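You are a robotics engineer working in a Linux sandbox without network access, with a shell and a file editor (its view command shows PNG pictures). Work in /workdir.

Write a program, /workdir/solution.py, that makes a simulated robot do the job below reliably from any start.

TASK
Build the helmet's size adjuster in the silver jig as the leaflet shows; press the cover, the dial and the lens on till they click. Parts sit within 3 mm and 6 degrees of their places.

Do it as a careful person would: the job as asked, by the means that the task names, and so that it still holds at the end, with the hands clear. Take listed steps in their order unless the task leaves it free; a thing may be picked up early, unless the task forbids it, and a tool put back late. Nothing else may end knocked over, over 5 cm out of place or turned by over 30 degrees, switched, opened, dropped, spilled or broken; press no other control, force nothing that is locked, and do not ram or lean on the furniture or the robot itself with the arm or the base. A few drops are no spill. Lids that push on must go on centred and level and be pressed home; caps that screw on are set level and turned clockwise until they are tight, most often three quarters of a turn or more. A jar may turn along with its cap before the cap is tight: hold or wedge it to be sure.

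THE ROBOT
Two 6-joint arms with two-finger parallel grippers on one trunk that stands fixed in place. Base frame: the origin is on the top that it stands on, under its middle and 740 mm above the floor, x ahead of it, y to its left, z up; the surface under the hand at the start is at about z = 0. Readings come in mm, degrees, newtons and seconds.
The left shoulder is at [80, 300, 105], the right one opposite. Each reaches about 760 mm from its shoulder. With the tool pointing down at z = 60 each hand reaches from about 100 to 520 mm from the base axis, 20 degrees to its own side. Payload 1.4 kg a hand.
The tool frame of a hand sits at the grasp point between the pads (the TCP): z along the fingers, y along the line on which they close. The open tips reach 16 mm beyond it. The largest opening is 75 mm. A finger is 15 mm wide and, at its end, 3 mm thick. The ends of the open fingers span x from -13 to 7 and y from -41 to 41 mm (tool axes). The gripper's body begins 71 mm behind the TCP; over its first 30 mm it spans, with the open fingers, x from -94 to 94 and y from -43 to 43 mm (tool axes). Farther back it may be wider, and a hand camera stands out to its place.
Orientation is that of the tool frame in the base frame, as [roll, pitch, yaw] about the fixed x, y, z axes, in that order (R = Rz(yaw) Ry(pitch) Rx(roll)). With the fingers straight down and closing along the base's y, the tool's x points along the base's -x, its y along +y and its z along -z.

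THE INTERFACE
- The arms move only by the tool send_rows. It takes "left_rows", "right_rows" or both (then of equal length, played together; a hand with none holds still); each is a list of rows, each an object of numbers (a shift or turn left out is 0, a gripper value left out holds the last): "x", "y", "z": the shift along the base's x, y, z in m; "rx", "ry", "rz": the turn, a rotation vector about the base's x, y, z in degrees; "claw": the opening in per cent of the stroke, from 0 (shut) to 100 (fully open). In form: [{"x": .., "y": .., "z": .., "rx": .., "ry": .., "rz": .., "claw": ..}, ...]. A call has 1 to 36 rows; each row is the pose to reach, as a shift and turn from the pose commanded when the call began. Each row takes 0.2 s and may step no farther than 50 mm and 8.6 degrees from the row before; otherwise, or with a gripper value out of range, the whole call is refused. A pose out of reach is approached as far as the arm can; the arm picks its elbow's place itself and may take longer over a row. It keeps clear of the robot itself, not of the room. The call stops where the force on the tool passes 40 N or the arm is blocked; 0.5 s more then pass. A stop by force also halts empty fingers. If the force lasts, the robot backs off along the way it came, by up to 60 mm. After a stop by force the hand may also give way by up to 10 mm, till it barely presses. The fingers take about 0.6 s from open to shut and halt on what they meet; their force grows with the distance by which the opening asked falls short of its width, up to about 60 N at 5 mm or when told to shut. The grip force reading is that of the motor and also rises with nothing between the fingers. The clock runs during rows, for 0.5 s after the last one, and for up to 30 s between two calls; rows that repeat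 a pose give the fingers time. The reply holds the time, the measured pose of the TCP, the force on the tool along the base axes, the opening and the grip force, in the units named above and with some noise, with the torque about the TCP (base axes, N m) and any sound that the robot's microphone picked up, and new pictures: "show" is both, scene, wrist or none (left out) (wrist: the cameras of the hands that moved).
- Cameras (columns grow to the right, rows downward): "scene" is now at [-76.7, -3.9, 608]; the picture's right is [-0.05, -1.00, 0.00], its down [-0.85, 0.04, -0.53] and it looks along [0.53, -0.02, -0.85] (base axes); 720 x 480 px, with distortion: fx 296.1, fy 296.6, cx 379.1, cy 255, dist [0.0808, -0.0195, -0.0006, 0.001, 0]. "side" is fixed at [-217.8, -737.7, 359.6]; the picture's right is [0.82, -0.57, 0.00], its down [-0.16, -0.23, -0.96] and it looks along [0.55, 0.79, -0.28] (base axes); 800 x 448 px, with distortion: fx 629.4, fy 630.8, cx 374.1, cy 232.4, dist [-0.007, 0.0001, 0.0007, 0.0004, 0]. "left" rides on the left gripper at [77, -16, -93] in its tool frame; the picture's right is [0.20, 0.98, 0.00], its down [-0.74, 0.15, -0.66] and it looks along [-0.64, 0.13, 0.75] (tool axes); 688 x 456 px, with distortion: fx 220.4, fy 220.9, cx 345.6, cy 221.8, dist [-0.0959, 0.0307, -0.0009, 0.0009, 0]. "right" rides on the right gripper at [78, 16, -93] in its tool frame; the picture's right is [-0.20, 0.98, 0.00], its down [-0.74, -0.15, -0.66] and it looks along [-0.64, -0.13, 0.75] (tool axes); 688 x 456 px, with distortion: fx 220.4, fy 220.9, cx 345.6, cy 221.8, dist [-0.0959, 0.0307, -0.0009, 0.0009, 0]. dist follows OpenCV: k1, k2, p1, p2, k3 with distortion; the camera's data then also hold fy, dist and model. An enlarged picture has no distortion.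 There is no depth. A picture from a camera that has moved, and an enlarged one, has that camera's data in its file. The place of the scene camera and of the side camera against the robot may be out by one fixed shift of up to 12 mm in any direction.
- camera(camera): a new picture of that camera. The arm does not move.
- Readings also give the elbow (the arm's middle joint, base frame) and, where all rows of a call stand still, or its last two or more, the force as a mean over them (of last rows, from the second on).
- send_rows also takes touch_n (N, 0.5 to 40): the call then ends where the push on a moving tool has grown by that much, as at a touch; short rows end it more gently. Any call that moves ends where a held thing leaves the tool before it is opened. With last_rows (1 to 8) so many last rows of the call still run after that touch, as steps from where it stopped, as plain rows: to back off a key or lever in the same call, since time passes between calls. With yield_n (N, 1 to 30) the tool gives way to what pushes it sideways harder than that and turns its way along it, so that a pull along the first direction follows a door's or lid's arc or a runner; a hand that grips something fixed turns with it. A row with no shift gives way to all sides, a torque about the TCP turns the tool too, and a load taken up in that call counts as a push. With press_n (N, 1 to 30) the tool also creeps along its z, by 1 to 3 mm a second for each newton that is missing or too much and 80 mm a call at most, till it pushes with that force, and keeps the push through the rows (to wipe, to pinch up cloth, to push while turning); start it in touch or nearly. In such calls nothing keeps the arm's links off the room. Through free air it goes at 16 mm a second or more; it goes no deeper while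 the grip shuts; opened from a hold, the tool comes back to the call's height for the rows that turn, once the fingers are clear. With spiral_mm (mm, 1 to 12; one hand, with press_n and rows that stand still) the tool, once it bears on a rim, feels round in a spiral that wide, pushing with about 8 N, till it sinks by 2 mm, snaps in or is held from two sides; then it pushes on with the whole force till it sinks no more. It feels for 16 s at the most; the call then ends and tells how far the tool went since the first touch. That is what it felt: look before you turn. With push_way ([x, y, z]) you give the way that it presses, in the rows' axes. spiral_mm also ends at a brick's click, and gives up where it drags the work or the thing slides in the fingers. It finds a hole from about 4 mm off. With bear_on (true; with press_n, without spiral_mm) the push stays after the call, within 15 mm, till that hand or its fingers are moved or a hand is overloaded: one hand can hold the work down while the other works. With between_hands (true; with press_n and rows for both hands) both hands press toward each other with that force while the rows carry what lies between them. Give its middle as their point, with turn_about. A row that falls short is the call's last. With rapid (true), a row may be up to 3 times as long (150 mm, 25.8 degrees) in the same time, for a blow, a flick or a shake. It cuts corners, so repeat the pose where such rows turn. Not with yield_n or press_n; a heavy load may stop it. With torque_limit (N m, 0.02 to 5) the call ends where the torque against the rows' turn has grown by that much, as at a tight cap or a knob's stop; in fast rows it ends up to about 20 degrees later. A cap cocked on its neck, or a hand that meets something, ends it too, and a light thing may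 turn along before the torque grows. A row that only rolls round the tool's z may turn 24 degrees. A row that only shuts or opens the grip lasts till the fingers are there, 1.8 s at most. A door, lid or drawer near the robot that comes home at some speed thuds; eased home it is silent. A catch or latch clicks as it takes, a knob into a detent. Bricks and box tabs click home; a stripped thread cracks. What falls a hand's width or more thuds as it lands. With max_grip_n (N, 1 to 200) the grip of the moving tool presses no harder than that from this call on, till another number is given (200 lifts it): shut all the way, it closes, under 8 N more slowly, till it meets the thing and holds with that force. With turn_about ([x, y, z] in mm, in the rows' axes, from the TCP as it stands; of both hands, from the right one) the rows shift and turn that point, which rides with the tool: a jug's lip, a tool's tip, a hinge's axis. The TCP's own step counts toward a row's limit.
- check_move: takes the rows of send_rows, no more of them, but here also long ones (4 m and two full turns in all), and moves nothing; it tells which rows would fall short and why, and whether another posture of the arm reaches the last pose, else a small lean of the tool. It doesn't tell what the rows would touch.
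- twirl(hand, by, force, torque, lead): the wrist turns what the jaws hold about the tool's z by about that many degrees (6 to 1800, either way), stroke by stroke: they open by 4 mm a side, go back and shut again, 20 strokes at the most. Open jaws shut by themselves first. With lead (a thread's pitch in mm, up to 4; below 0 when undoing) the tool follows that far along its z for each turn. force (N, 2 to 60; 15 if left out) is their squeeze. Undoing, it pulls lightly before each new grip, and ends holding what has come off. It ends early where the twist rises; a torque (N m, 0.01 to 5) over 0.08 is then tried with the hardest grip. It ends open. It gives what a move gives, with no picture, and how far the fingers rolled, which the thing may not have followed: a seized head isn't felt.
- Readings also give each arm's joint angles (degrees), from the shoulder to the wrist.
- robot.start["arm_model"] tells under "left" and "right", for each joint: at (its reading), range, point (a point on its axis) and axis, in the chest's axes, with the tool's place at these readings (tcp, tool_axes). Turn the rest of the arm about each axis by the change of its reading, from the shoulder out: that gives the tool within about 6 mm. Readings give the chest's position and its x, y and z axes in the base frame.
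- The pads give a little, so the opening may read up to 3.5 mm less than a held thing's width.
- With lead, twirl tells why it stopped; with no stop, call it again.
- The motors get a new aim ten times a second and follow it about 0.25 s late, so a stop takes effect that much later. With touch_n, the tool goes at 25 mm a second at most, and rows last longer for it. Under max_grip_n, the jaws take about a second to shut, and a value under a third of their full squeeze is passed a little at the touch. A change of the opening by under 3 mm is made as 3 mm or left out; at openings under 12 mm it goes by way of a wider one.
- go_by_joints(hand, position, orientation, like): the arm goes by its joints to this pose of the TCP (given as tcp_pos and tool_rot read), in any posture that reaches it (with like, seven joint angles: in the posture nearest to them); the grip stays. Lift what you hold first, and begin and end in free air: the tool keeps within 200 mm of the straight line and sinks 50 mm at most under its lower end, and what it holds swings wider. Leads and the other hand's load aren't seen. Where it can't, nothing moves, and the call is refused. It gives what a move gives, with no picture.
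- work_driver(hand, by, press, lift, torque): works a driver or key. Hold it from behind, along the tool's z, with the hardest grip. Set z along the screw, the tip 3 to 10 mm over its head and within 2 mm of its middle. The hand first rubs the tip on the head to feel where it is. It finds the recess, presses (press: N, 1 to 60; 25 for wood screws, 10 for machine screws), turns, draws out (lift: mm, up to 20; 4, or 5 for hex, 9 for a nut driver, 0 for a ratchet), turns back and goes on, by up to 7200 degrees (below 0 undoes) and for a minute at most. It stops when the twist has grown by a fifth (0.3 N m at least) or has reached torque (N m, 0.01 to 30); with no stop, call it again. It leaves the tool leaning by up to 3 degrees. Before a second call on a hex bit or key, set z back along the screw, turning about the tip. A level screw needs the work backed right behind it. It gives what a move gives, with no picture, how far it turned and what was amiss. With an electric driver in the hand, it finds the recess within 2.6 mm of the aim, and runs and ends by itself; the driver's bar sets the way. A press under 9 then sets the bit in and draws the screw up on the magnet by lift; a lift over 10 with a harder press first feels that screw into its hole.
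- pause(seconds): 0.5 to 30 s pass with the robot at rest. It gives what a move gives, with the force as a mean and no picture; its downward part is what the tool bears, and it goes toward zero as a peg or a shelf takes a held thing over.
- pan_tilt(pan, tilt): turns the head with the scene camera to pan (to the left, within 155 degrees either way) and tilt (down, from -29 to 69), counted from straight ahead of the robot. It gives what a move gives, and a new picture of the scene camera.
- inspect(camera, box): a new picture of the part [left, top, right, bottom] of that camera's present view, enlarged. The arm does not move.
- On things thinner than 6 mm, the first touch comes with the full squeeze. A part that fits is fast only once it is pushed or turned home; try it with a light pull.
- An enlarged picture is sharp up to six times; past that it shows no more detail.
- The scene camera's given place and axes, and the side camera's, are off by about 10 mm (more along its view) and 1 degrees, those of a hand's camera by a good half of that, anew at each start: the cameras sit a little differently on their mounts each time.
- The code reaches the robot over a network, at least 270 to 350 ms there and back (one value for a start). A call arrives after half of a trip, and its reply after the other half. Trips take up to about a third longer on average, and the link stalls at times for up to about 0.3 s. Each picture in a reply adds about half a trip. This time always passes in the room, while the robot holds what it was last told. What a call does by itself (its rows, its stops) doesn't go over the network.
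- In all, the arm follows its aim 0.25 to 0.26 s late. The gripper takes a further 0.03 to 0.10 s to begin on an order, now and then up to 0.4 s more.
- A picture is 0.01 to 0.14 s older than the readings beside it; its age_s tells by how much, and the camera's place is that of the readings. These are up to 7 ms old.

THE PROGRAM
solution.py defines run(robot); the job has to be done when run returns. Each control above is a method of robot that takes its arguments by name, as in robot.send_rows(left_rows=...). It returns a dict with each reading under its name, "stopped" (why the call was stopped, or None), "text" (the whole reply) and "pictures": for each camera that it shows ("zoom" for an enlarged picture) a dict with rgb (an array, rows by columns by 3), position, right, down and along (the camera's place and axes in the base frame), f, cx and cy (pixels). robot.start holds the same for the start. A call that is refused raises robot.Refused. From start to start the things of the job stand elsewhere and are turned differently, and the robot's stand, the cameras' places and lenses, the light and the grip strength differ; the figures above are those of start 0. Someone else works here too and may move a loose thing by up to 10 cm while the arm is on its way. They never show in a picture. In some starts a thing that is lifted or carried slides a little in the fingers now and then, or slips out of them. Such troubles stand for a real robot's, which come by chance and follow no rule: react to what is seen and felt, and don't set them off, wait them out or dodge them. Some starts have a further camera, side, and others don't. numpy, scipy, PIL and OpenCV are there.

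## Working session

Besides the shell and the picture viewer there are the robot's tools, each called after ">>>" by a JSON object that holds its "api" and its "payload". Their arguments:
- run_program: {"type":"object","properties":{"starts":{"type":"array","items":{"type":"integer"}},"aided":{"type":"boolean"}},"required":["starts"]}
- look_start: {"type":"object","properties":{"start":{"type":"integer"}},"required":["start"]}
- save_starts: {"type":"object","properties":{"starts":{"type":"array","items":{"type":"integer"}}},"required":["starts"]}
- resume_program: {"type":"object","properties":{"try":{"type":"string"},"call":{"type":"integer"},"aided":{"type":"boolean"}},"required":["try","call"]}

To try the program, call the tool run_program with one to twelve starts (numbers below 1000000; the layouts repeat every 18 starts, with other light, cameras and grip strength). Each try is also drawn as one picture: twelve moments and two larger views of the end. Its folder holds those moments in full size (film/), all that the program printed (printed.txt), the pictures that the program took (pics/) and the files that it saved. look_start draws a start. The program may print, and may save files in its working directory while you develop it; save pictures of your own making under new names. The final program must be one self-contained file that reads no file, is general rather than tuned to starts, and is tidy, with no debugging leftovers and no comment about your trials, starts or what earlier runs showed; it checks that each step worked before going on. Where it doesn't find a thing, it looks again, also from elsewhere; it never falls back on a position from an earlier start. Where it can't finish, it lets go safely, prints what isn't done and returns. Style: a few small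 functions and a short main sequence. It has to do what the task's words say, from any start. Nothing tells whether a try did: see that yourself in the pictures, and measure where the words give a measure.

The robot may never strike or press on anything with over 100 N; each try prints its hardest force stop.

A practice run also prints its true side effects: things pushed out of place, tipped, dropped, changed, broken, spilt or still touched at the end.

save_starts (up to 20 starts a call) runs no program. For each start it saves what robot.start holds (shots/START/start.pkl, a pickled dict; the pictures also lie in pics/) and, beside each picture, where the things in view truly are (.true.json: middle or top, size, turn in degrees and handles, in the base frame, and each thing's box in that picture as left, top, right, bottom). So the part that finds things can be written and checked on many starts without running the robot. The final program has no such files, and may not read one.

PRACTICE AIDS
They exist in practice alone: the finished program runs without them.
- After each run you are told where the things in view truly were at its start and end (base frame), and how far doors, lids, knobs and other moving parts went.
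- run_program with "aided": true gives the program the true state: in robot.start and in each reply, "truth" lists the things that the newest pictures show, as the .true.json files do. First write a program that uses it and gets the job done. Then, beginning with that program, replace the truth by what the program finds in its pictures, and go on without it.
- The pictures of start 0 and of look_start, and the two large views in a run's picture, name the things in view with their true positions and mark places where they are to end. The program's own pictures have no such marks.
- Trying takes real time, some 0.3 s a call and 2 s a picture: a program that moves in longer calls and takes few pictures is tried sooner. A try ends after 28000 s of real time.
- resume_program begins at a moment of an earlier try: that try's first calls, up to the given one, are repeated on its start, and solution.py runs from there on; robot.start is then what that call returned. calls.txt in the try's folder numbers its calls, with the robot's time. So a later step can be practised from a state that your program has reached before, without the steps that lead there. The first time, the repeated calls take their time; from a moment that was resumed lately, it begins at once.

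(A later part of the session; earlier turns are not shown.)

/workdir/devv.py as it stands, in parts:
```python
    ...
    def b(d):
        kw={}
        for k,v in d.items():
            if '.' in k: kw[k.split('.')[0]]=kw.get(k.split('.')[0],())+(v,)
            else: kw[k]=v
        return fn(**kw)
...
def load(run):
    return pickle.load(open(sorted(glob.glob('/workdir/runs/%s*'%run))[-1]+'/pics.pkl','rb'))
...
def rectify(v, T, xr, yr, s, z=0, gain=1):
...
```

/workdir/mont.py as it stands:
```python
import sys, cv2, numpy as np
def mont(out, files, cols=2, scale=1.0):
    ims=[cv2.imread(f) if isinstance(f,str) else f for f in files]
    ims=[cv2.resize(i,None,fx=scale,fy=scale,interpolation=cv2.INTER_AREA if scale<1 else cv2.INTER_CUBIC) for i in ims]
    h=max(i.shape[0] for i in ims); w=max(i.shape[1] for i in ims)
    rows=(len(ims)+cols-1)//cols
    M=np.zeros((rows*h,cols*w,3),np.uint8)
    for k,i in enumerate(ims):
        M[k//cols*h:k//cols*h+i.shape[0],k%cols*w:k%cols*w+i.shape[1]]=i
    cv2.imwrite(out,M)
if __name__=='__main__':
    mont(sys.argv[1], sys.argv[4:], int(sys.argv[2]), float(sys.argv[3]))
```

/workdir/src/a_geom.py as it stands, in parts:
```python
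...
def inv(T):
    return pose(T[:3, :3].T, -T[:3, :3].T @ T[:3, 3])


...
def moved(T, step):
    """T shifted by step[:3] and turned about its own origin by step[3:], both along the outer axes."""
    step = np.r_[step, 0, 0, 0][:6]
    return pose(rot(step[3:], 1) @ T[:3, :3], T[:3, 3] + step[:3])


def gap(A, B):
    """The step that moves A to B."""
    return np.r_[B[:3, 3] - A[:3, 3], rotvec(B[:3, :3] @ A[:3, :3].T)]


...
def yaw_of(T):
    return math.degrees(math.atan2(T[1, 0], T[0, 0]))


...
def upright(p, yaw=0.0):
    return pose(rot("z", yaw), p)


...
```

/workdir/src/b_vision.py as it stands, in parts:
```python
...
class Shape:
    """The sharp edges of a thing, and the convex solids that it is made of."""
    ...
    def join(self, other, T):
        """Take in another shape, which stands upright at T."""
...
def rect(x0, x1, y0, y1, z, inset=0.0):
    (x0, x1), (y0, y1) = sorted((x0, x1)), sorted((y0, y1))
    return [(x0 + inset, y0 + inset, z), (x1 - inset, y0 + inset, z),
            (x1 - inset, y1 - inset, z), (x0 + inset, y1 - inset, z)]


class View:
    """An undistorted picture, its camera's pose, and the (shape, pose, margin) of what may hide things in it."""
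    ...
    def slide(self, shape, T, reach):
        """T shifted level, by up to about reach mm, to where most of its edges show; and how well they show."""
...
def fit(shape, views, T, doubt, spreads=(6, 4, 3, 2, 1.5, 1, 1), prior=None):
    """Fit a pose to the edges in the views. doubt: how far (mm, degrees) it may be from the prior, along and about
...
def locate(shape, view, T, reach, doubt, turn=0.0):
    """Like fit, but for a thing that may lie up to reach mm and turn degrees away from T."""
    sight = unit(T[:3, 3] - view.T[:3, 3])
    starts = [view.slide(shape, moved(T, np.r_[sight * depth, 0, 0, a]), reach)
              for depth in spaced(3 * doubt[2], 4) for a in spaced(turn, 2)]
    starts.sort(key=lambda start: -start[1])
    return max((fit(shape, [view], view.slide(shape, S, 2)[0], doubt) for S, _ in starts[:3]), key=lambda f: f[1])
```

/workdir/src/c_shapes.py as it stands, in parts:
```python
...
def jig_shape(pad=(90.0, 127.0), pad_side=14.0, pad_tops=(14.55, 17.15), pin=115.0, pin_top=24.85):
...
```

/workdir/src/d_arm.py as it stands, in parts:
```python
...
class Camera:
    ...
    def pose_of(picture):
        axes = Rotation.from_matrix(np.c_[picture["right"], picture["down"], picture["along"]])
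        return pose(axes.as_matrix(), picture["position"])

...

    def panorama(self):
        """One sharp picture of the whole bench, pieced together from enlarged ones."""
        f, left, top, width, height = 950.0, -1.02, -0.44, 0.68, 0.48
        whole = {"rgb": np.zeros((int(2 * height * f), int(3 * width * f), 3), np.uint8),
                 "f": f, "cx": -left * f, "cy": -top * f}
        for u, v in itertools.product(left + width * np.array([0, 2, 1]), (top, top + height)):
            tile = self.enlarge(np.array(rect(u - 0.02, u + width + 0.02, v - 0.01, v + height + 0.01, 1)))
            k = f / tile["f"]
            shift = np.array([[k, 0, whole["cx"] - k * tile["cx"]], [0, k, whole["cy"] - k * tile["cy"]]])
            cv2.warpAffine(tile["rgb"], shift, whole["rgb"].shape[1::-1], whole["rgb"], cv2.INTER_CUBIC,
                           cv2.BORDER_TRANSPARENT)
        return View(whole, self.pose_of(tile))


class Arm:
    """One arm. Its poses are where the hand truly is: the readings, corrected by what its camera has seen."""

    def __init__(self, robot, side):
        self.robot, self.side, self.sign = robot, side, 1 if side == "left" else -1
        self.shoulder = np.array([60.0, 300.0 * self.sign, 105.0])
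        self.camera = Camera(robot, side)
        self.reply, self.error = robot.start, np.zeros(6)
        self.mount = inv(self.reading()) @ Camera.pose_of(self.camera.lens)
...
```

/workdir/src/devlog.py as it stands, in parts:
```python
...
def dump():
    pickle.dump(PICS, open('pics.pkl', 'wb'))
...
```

>>> {"api": "run_program", "payload": {"starts": [33,34,35]}}

```text
start 33: the program ran to its end; ended at 18 s after 16 calls; force stops 0; side effects: none; picture: runs/010_start33/film.png
truly, at the start (base frame, mm): adjuster housing middle [246.0, 216.0, 13.0], turned 62.0 degrees; toothed band middle [250.0, -25.0, 14.0], turned 127.0 degrees; toothed band middle [396.0, 18.0, 15.0], turned 79.0 degrees; pinion middle [452.0, -237.0, 12.0], turned -100.0 degrees; ratchet ring middle [405.0, -270.0, 18.0], turned -90.0 degrees; brass spacer middle [405.0, -330.0, 17.0], turned -90.0 degrees; lamp board middle [459.0, -165.0, 5.0], turned -154.0 degrees; adjuster cover middle [217.0, 123.0, 5.0], turned 16.0 degrees; ribbed dial middle [277.0, -332.0, 10.0], turned 62.0 degrees; lamp lens middle [440.0, 1.0, 6.0], turned 161.0 degrees; leaflet middle [641.0, 103.0, 133.0], turned -98.0 degrees
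truly, at the end (base frame, mm): adjuster housing middle [246.0, 216.0, 13.0], turned 62.0 degrees; toothed band middle [250.0, -25.0, 14.0], turned 127.0 degrees; toothed band middle [396.0, 18.0, 15.0], turned 79.0 degrees; pinion middle [452.0, -237.0, 12.0], turned -100.0 degrees; ratchet ring middle [405.0, -270.0, 18.0], turned -90.0 degrees; brass spacer middle [405.0, -330.0, 17.0], turned -90.0 degrees; lamp board middle [459.0, -165.0, 5.0], turned -154.0 degrees; adjuster cover middle [217.0, 123.0, 5.0], turned 16.0 degrees; ribbed dial middle [277.0, -332.0, 10.0], turned 62.0 degrees; lamp lens middle [440.0, 1.0, 6.0], turned 161.0 degrees
24

start 34: the program ran to its end; ended at 19 s after 16 calls; force stops 0; side effects: none; picture: runs/010_start34/film.png
truly, at the start (base frame, mm): adjuster housing middle [162.0, 229.0, 13.0], turned 102.0 degrees; toothed band middle [226.0, 380.0, 7.0], turned -177.0 degrees; toothed band middle [372.0, 120.0, 14.0], turned 52.0 degrees; pinion middle [178.0, -355.0, 12.0], turned 70.0 degrees; ratchet ring middle [362.0, -230.0, 10.0], turned -104.0 degrees; brass spacer middle [355.0, -330.0, 17.0], turned -90.0 degrees; lamp board middle [152.0, -137.0, 5.0], turned -27.0 degrees; adjuster cover middle [239.0, 452.0, 5.0], turned 82.0 degrees; ribbed dial middle [420.0, -351.0, 10.0], turned -113.0 degrees; lamp lens middle [430.0, -207.0, 6.0], turned 64.0 degrees; leaflet middle [573.0, 69.0, 133.0], turned -82.0 degrees
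truly, at the end (base frame, mm): adjuster housing middle [162.0, 229.0, 13.0], turned 102.0 degrees; toothed band middle [226.0, 380.0, 7.0], turned -177.0 degrees; toothed band middle [372.0, 120.0, 14.0], turned 52.0 degrees; pinion middle [178.0, -355.0, 12.0], turned 70.0 degrees; ratchet ring middle [362.0, -230.0, 10.0], turned -104.0 degrees; brass spacer middle [355.0, -330.0, 17.0], turned -90.0 degrees; lamp board middle [152.0, -137.0, 5.0], turned -27.0 degrees; adjuster cover middle [239.0, 452.0, 5.0], turned 82.0 degrees; ribbed dial middle [420.0, -351.0, 10.0], turned -113.0 degrees; lamp lens middle [430.0, -207.0, 6.0], turned 64.0 degrees
23

start 35: the program ran to its end; ended at 18 s after 16 calls; force stops 0; side effects: none; picture: runs/010_start35/film.png
truly, at the start (base frame, mm): adjuster housing middle [166.0, 64.0, 13.0], turned -175.0 degrees; toothed band middle [226.0, -47.0, 7.0], turned -144.0 degrees; toothed band middle [201.0, 325.0, 15.0], turned -64.0 degrees; pinion middle [351.0, 21.0, 24.0], turned -30.0 degrees; ratchet ring middle [408.0, -275.0, 14.0], turned -83.0 degrees; brass spacer middle [405.0, -380.0, 17.0], turned -90.0 degrees; lamp board middle [330.0, -276.0, 5.0], turned 148.0 degrees; adjuster cover middle [219.0, 352.0, 5.0], turned -39.0 degrees; ribbed dial middle [419.0, 92.0, 10.0], turned -37.0 degrees; lamp lens middle [152.0, -153.0, 6.0], turned -154.0 degrees; leaflet middle [590.0, -61.0, 133.0], turned -84.0 degrees
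truly, at the end (base frame, mm): adjuster housing middle [166.0, 64.0, 13.0], turned -175.0 degrees; toothed band middle [226.0, -47.0, 7.0], turned -144.0 degrees; toothed band middle [201.0, 325.0, 15.0], turned -64.0 degrees; pinion middle [351.0, 21.0, 24.0], turned -30.0 degrees; ratchet ring middle [408.0, -275.0, 14.0], turned -83.0 degrees; brass spacer middle [405.0, -380.0, 17.0], turned -90.0 degrees; lamp board middle [330.0, -276.0, 5.0], turned 148.0 degrees; adjuster cover middle [219.0, 352.0, 5.0], turned -39.0 degrees; ribbed dial middle [419.0, 92.0, 10.0], turned -37.0 degrees; lamp lens middle [152.0, -153.0, 6.0], turned -154.0 degrees
21
```

```bash
cd /workdir && cat runs/009_start21/calls.txt | cut -c1-150; cat runs/009_start21/pics/013_zoom.json; ls runs/009_start21/pics | tr '\n' ' '; cat shots/3/pics/000_scene.true.json | head -60
```

```text
1 1.3 s pan_tilt
2 1.9 s inspect
3 2.5 s inspect
4 3.2 s inspect
5 3.8 s inspect
6 4.4 s inspect
7 5.0 s inspect
8 9.9 s send_rows
9 14.6 s send_rows
10 15.1 s inspect
11 15.6 s inspect
12 16.2 s inspect
13 16.8 s inspect
14 17.3 s inspect
15 18.0 s inspect
16 18.6 s camera
{"position": [-79.9, 0.1, 605.0], "right": [0.0007, -1.0, 0.0], "down": [-0.8667, -0.0006, -0.4988], "along": [0.4988, 0.0003, -0.8667], "f": 920.4, "cx": 989.3, "cy": -25.5, "age_s": 0.029}000_left.json 000_left.png 000_right.json 000_right.png 000_scene.json 000_scene.png 000_side.json 000_side.png 001_scene.json 001_scene.png 002_zoom.json 002_zoom.png 003_zoom.json 003_zoom.png 004_zoom.json 004_zoom.png 005_zoom.json 005_zoom.png 006_zoom.json 006_zoom.png 007_zoom.json 007_zoom.png 011_zoom.json 011_zoom.png 013_zoom.json 013_zoom.png 014_zoom.json 014_zoom.png 015_zoom.json 015_zoom.png 016_zoom.json 016_zoom.png 017_zoom.json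 017_zoom.png 018_scene.json 018_scene.png {"time_s": 0.0, "things": [{"name": "adjuster housing", "centre": [446.0, 44.0, 13.0], "size": [76.0, 32.0, 26.0], "yaw": 96.0, "tilt": 0, "foot_top_z": [0.0, 26.0], "box": [381, 208, 414, 223]}, {"name": "toothed band", "centre": [213.0, 195.0, 7.0], "size": [151.0, 24.0, 14.0], "yaw": -128.0, "tilt": 0, "foot_top_z": [0.0, 15.0], "box": [282, 267, 336, 324]}, {"name": "toothed band", "centre": [328.0, 425.0, 10.0], "size": [151.0, 24.0, 14.0], "yaw": 179.0, "tilt": 2, "foot_top_z": [0.0, 20.0], "box": [207, 205, 240, 262]}, {"name": "pinion", "centre": [323.0, 54.0, 24.0], "size": [14.0, 14.0, 23.0], "yaw": 148.0, "tilt": 0, "foot_top_z": [12.0, 35.0], "box": [382, 248, 388, 259]}, {"name": "ratchet ring", "centre": [415.0, -180.0, 10.0], "size": [24.0, 24.0, 7.0], "yaw": -87.0, "tilt": 0, "foot_top_z": [6.0, 13.0], "box": [489, 233, 500, 243]}, {"name": "brass spacer", "centre": [405.0, -280.0, 17.0], "size": [19.0, 19.0, 5.0], "yaw": -90.0, "tilt": 0, "foot_top_z": [14.0, 19.0], "box": [538, 242, 548, 251]}, {"name": "lamp board", "centre": [159.0, -110.0, 5.0], "size": [21.0, 21.0, 10.0], "yaw": 172.0, "tilt": 0, "foot_top_z": [0.0, 10.0], "box": [453, 338, 465, 351]}, {"name": "adjuster cover", "centre": [430.0, 221.0, 5.0], "size": [76.0, 39.0, 10.0], "yaw": 26.0, "tilt": 0, "foot_top_z": [0.0, 10.0], "box": [311, 195, 334, 223]}, {"name": "ribbed dial", "centre": [307.0, -128.0, 10.0], "size": [36.0, 36.0, 19.0], "yaw": 119.0, "tilt": 0, "foot_top_z": [0.0, 19.0], "box": [460, 267, 479, 286]}, {"name": "lamp lens", "centre": [454.0, -64.0, 6.0], "size": [29.0, 29.0, 12.0], "yaw": 17.0, "tilt": 0, "foot_top_z": [0.0, 12.0], "box": [436, 213, 449, 225]}, {"name": "leaflet", "centre": [616.0, 42.0, 133.0], "size": [420.0, 193.0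, 265.0], "yaw": -86.0, "tilt": 0, "foot_top_z": [0.0, 265.0], "box": [317, 36, 527, 201]}]}
```

```bash
cd /workdir && python - <<'E'
import re
s=open('src/d_arm.py').read()
old=s[s.index('    def panorama(self):'):s.index('class Arm:')]
new='''    def panorama(self):
        """One sharp picture of the whole bench, pieced together from enlarged ones that are brought to one exposure."""
        f, left, top, width, height = 950.0, -1.02, -0.44, 0.68, 0.48
        rgb = np.zeros((int(2 * height * f), int(3 * width * f), 3), np.float32)
        for u, v in itertools.product(left + width * np.array([1, 0, 2]), (top + height, top)):
            tile = self.enlarge(np.array(rect(u - 0.02, u + width + 0.02, v - 0.01, v + height + 0.01, 1)))
            k = f / tile["f"]
            shift = np.array([[k, 0, -left * f - k * tile["cx"]], [0, k, -top * f - k * tile["cy"]]])
            piece = cv2.warpAffine(tile["rgb"] + np.float32(1), shift, rgb.shape[1::-1], flags=cv2.INTER_CUBIC)
            covered = cv2.erode(np.uint8(piece[..., 0] > 0), np.ones((7, 7), np.uint8)) > 0
            shared = covered & (rgb[..., 0] > 0)
            gain = np.median(rgb[shared] / piece[shared], axis=0) if shared.any() else 1
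            rgb[covered & ~shared] = gain * piece[covered & ~shared]
        return View({"rgb": rgb, "f": f, "cx": -left * f, "cy": -top * f}, self.pose_of(tile))


'''
open('src/d_arm.py','w').write(s.replace(old,new))
E
cat > mkpano.py <<'E'
from devv import *
class Fake(Camera):
    def __init__(s,files): s.files=list(files)
    def enlarge(s,pts):
        c=pts.mean(0)
        best=None
        for f in s.files:
            j=json.load(open(f)); im=cv2.imread(f[:-5]+'.png')[:,:,::-1]
            d=abs((im.shape[1]/2-j['cx'])/j['f']-c[0])+abs((im.shape[0]/2-j['cy'])/j['f']-c[1])
            if best is None or d<best[0]: best=(d,dict(j,rgb=im.copy()))
        return best[1]
os.makedirs('panos',exist_ok=True)
for st in range(18,36):
    d=glob.glob('runs/0[01][089]_start%d'%st)[0]
    fs=sorted(glob.glob(d+'/pics/*_zoom.json'))
    for tag,ff in ('s',fs[:6]),('p',fs[6:]):
        v=Fake(ff).panorama()
        pickle.dump(dict(rgb=v.rgb.astype(np.float16),f=v.f,cx=v.centre[0],cy=v.centre[1],T=v.T),open('panos/%d%s.pkl'%(st%18,tag),'wb'))
        cv2.imwrite('panos/%d%s.jpg'%(st%18,tag),v.rgb[:,:,::-1].clip(0,255).astype(np.uint8))
E
time python mkpano.py; python mont.py v/a.png 2 0.5 panos/{0,1,2,3,4,5,6,7}p.jpg; python mont.py v/b.png 2 0.5 panos/{8,9,10,11,12,13,14,15,16,17}p.jpg
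```

```text
real	0m23.916s
user	0m25.527s
sys	0m0.955s
```

View /workdir/v/a.png

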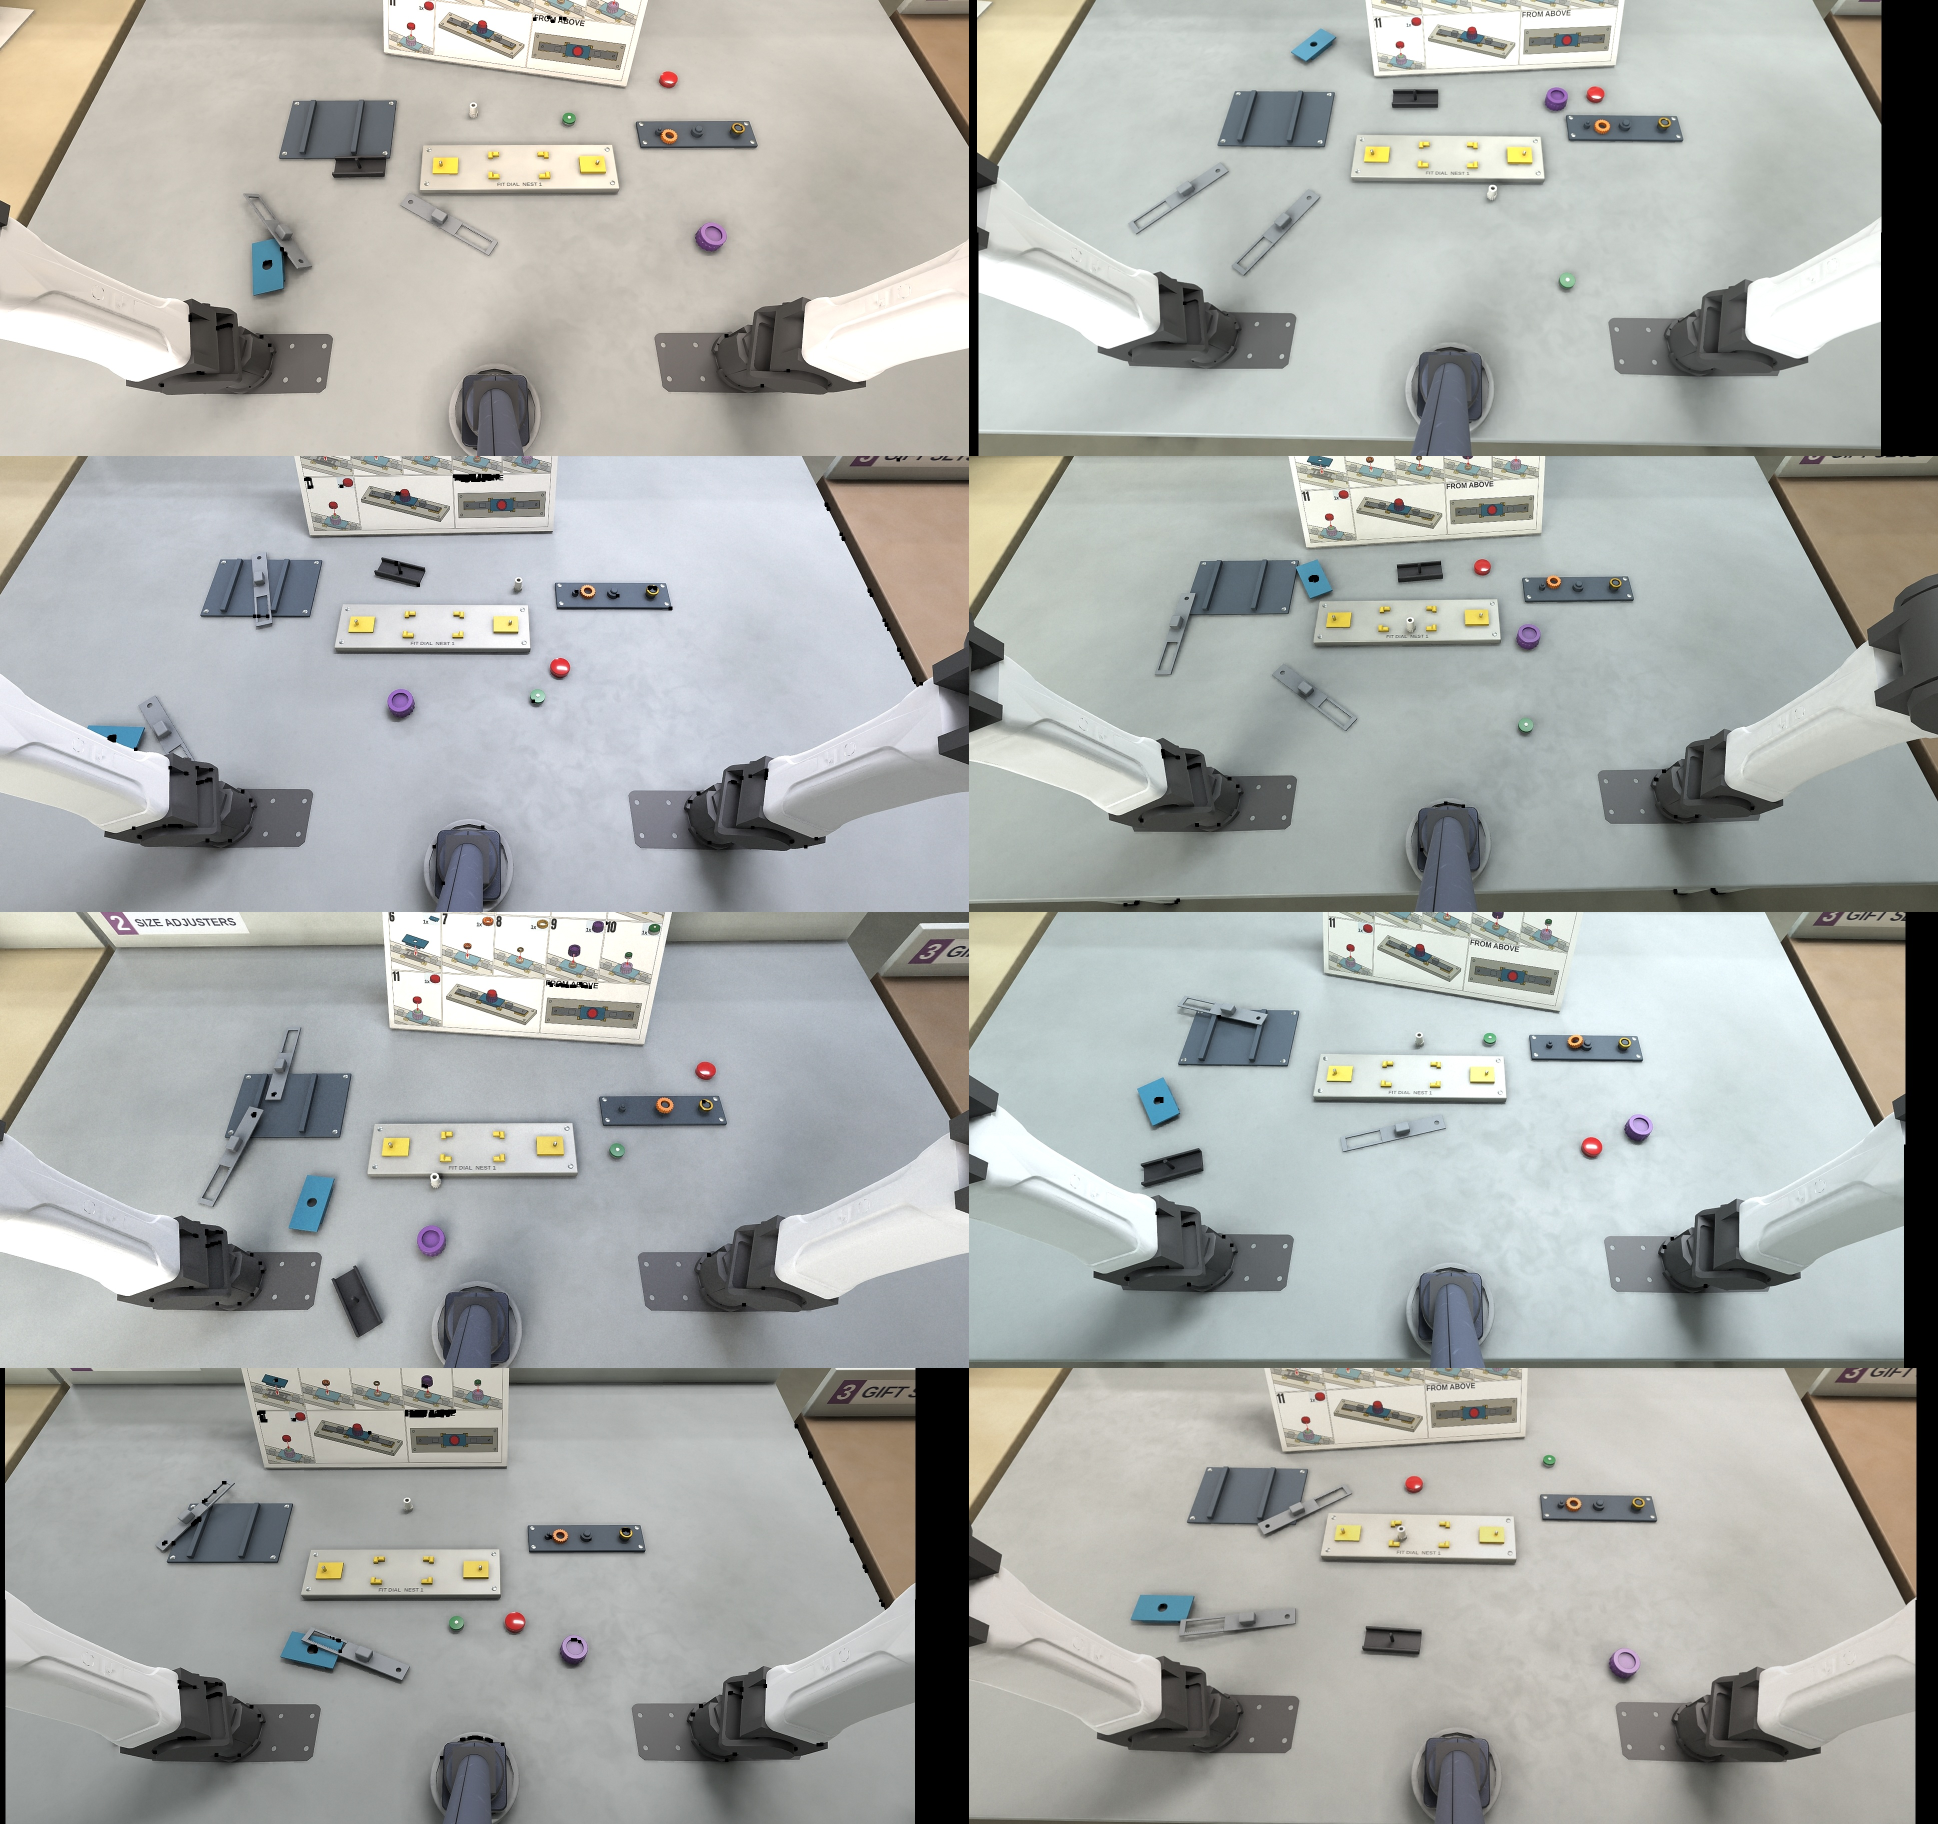

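View /workdir/v/b.png

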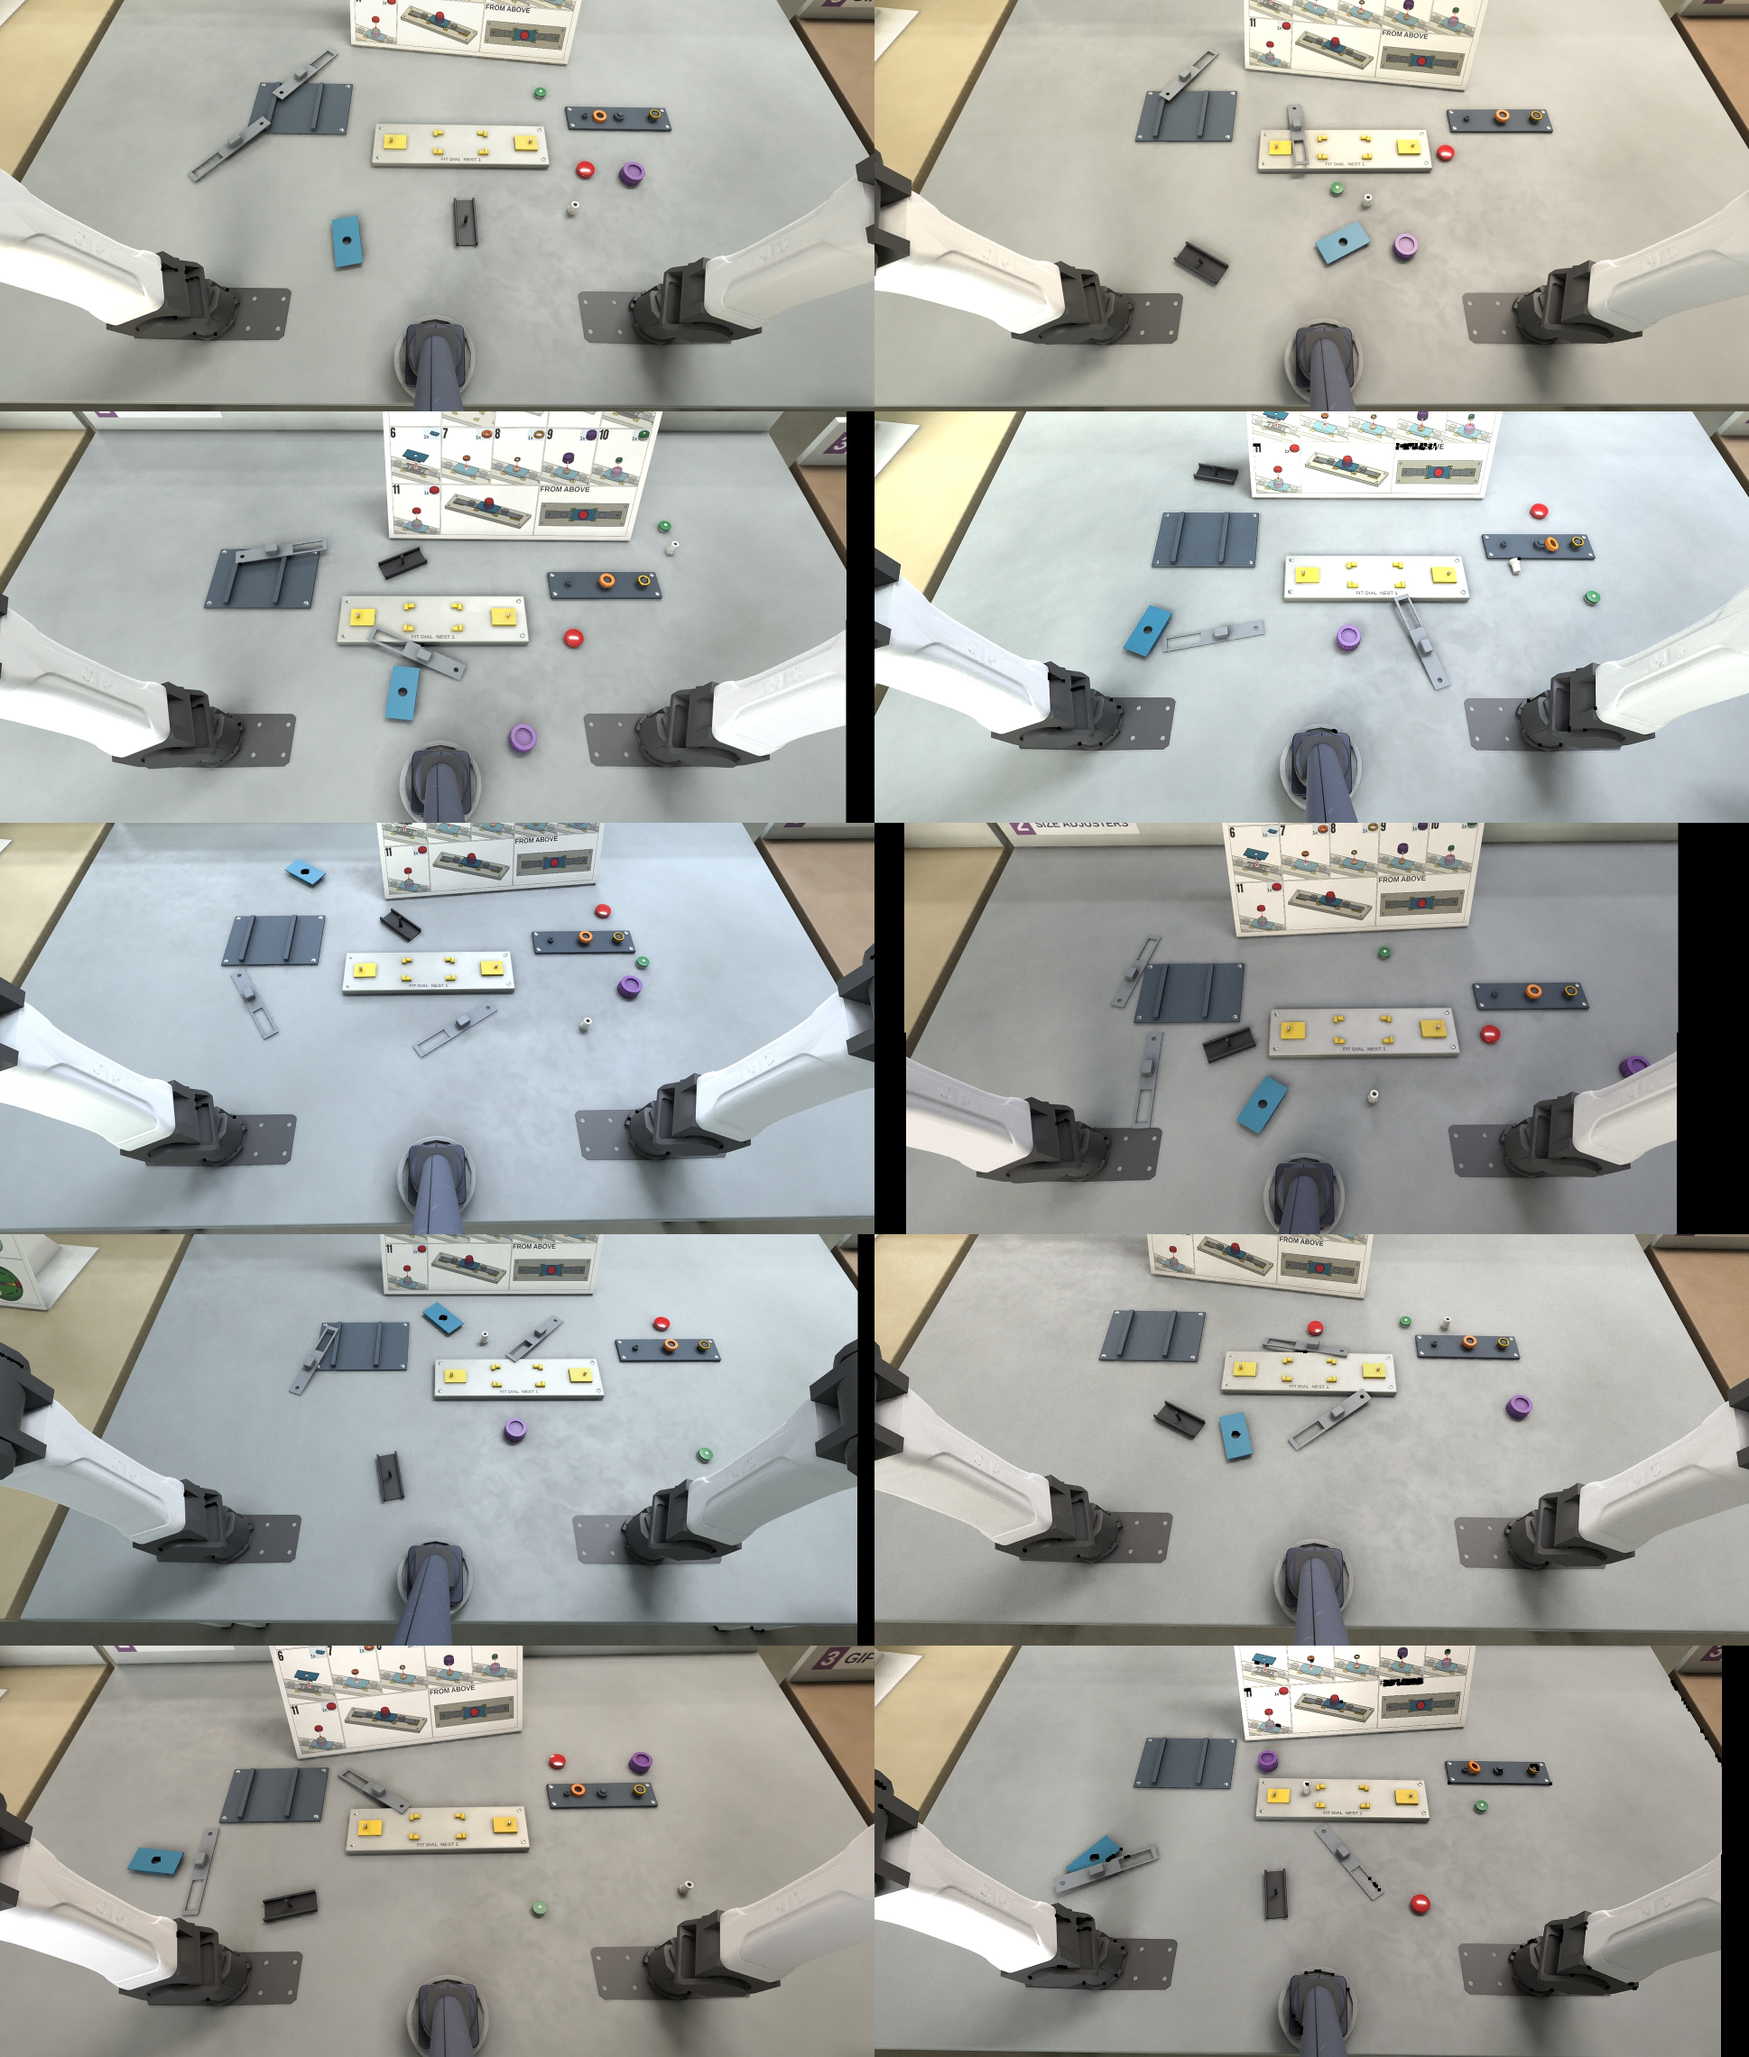

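```bash
cd /workdir && python - <<'E'
s=open('src/d_arm.py').read()
s=s.replace('''            piece = cv2.warpAffine(tile["rgb"] + np.float32(1), shift, rgb.shape[1::-1], flags=cv2.INTER_CUBIC)
            covered = cv2.erode(np.uint8(piece[..., 0] > 0), np.ones((7, 7), np.uint8)) > 0
''','''            piece = cv2.warpAffine(tile["rgb"], shift, rgb.shape[1::-1], flags=cv2.INTER_CUBIC) + np.float32(1)
            covered = cv2.warpAffine(np.ones_like(tile["rgb"][..., 0]), shift, rgb.shape[1::-1])
            covered = cv2.erode(covered, np.ones((7, 7), np.uint8)) > 0
''')
open('src/d_arm.py','w').write(s)
E
python mkpano.py
cat >> devv.py <<'E'
JIGXY={0:(340,-40),1:(340,10),12:(340,10),15:(340,10),2:(340,60),3:(340,60),5:(340,60),7:(340,60),4:(240,10),10:(240,10),6:(290,110),8:(340,-40),9:(340,-40),17:(340,-40),11:(290,-90),13:(240,-90),14:(340,-140),16:(290,10)}
NAMES={'adjuster housing':'housing','toothed band':'band','pinion':'pinion','ratchet ring':'ring','brass spacer':'spacer','lamp board':'board','adjuster cover':'cover','ribbed dial':'dial','lamp lens':'lens','leaflet':'leaflet'}
def truths(start):
    things={}
    for cam in ('scene','left','right','side'):
        f='/workdir/shots/%d/pics/000_%s.true.json'%(start%18,cam)
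        if os.path.exists(f):
            for t in json.load(open(f))['things']: things[(t['name'],tuple(t['centre']))]=dict(t,name=NAMES[t['name']])
    return list(things.values())
def pano(k,tag='p'):
    p=pickle.load(open('/workdir/panos/%d%s.pkl'%(k,tag),'rb')); p['rgb']=p['rgb'].astype(np.float32)
    return View(p,p['T'])
E
cat > reg0.py <<'E'
from devv import *
out={}
for k in range(18):
    v=pano(k); J=upright((*JIGXY[k],0),-90)
    best=max((locate(jig_shape(),v,moved(J,(0,0,0,0,0,a)),45,(20,20,6,1,1,2)) for a in (-3,-1.5,0,1.5,3)),key=lambda f:f[1])
    S=best[0]; v.T=upright(J[:3,3],-90)@inv(upright(S[:3,3],yaw_of(S)))@v.T
    W=Shape().join(jig_shape(),J); items=[]
    for t in truths(k):
        if t['name'] in('leaflet',) or t['tilt']>0: continue
        sh=globals()[t['name']+'_shape'](); P=upright((*t['centre'][:2],t['foot_top_z'][0]),t['yaw'])
        if t['name']=='band':
            P=max((P,P@upright((0,0,0),180)),key=lambda Q:v.slide(sh,Q,15)[1])
        W.join(sh,P)
    T,share=fit(W,[v],np.eye(4),(15,15,15,1.5,1.5,1.5),(12,10,8,6,4,3,2,1.5,1,1,1))
    v.T=inv(T)@v.T; out[k]=v.T
    print(k,round(best[1],2),round(share,2),gap(pano(k).T,v.T), len([t for t in truths(k)]))
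pickle.dump(out,open('panos/true.pkl','wb'))
E
time python reg0.py
```

```text
0 0.77 0.74 [19.51  8.54 -8.82  0.27  0.73 -0.01] 11
1 0.78 0.77 [-10.12  -7.3   -2.78   0.2    0.24   0.81] 11
2 0.8 0.69 [ 15.22 -16.51   2.86  -0.17   0.66   0.14] 11
3 0.8 0.75 [-22.72  -4.02  18.73  -0.07  -0.43  -1.03] 11
4 0.78 0.75 [  9.96 -18.75   2.97   0.96  -0.64   0.18] 11
5 0.81 0.74 [-5.91  8.35  3.39 -1.24 -0.09 -0.13] 11
6 0.79 0.66 [ -0.88 -15.32   7.91   0.34  -0.91  -0.02] 11
7 0.81 0.76 [ 5.56  6.18 -2.54 -0.39  0.03  1.02] 11
8 0.81 0.78 [ -1.5    4.01 -10.36  -0.83   0.15   0.41] 11
9 0.8 0.76 [ 1.46 12.63  7.84  0.25  0.52 -0.03] 11
10 0.77 0.74 [17.84  6.65 -1.5  -0.29  0.69 -0.1 ] 11
11 0.82 0.78 [  1.2   11.69 -15.01  -0.14   0.85   0.01] 11
12 0.81 0.73 [-13.44  -0.87   6.71   0.11  -0.36  -0.83] 11
13 0.76 0.71 [ 14.98 -12.26  -0.33   0.36   0.35  -0.41] 11
14 0.81 0.76 [-26.74 -12.52  17.03   0.9    0.     0.35] 11
15 0.81 0.78 [-12.21   8.72  -5.42  -0.76   0.58   0.58] 11
16 0.77 0.74 [ 1.18  5.79 -6.7   0.79 -1.25 -0.51] 11
17 0.79 0.72 [-2.59  9.19  5.57 -0.29 -0.13  0.84] 11
real	1m0.867s
user	1m6.392s
sys	0m0.626s
```

```bash
cd /workdir && cat >> devv.py <<'E'
def tpano(k,tag='p'):
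    v=pano(k,tag); v.T=pickle.load(open('/workdir/panos/true.pkl','rb'))[k]; return v
E
cat > avg.py <<'E'
from devv import *
V=[tpano(k) for k in range(18)]
def med(Ts,xr,yr,s,z): return np.median([rectify(v,T,xr,yr,s,z,170/np.median(v.rgb)) for v,T in zip(V,Ts)],0).astype(np.uint8)
Js=[upright((*JIGXY[k],0),-90) for k in range(18)]
a=med(Js,(-400,-180),(-10,150),4.3,4); b=med(Js,(170,390),(20,110),4.3,6)
c=med([upright((0,0,0),-90)]*18,(-330,-180),(0,130),4.3,0);d=med([upright((0,0,0),-90)]*18,(180,330),(0,130),4.3,0)
mont('v/a.png',[a,b,c,d],2)
for k in (0,3,10,14):
    t=[t for t in truths(k) if t['name']=='leaflet'][0]; L=upright((*t['centre'][:2],0),t['yaw'])
    o=[]
    for u in (0,):
        im=rectify(V[k],L,(-230,230),(-120,-50),2,0); cv2.imwrite('v/l%d.png'%k,im)
mont('v/b.png',['v/l%d.png'%k for k in (0,3,10,14)],2)
E
python avg.py
```

```text
(no output)
```

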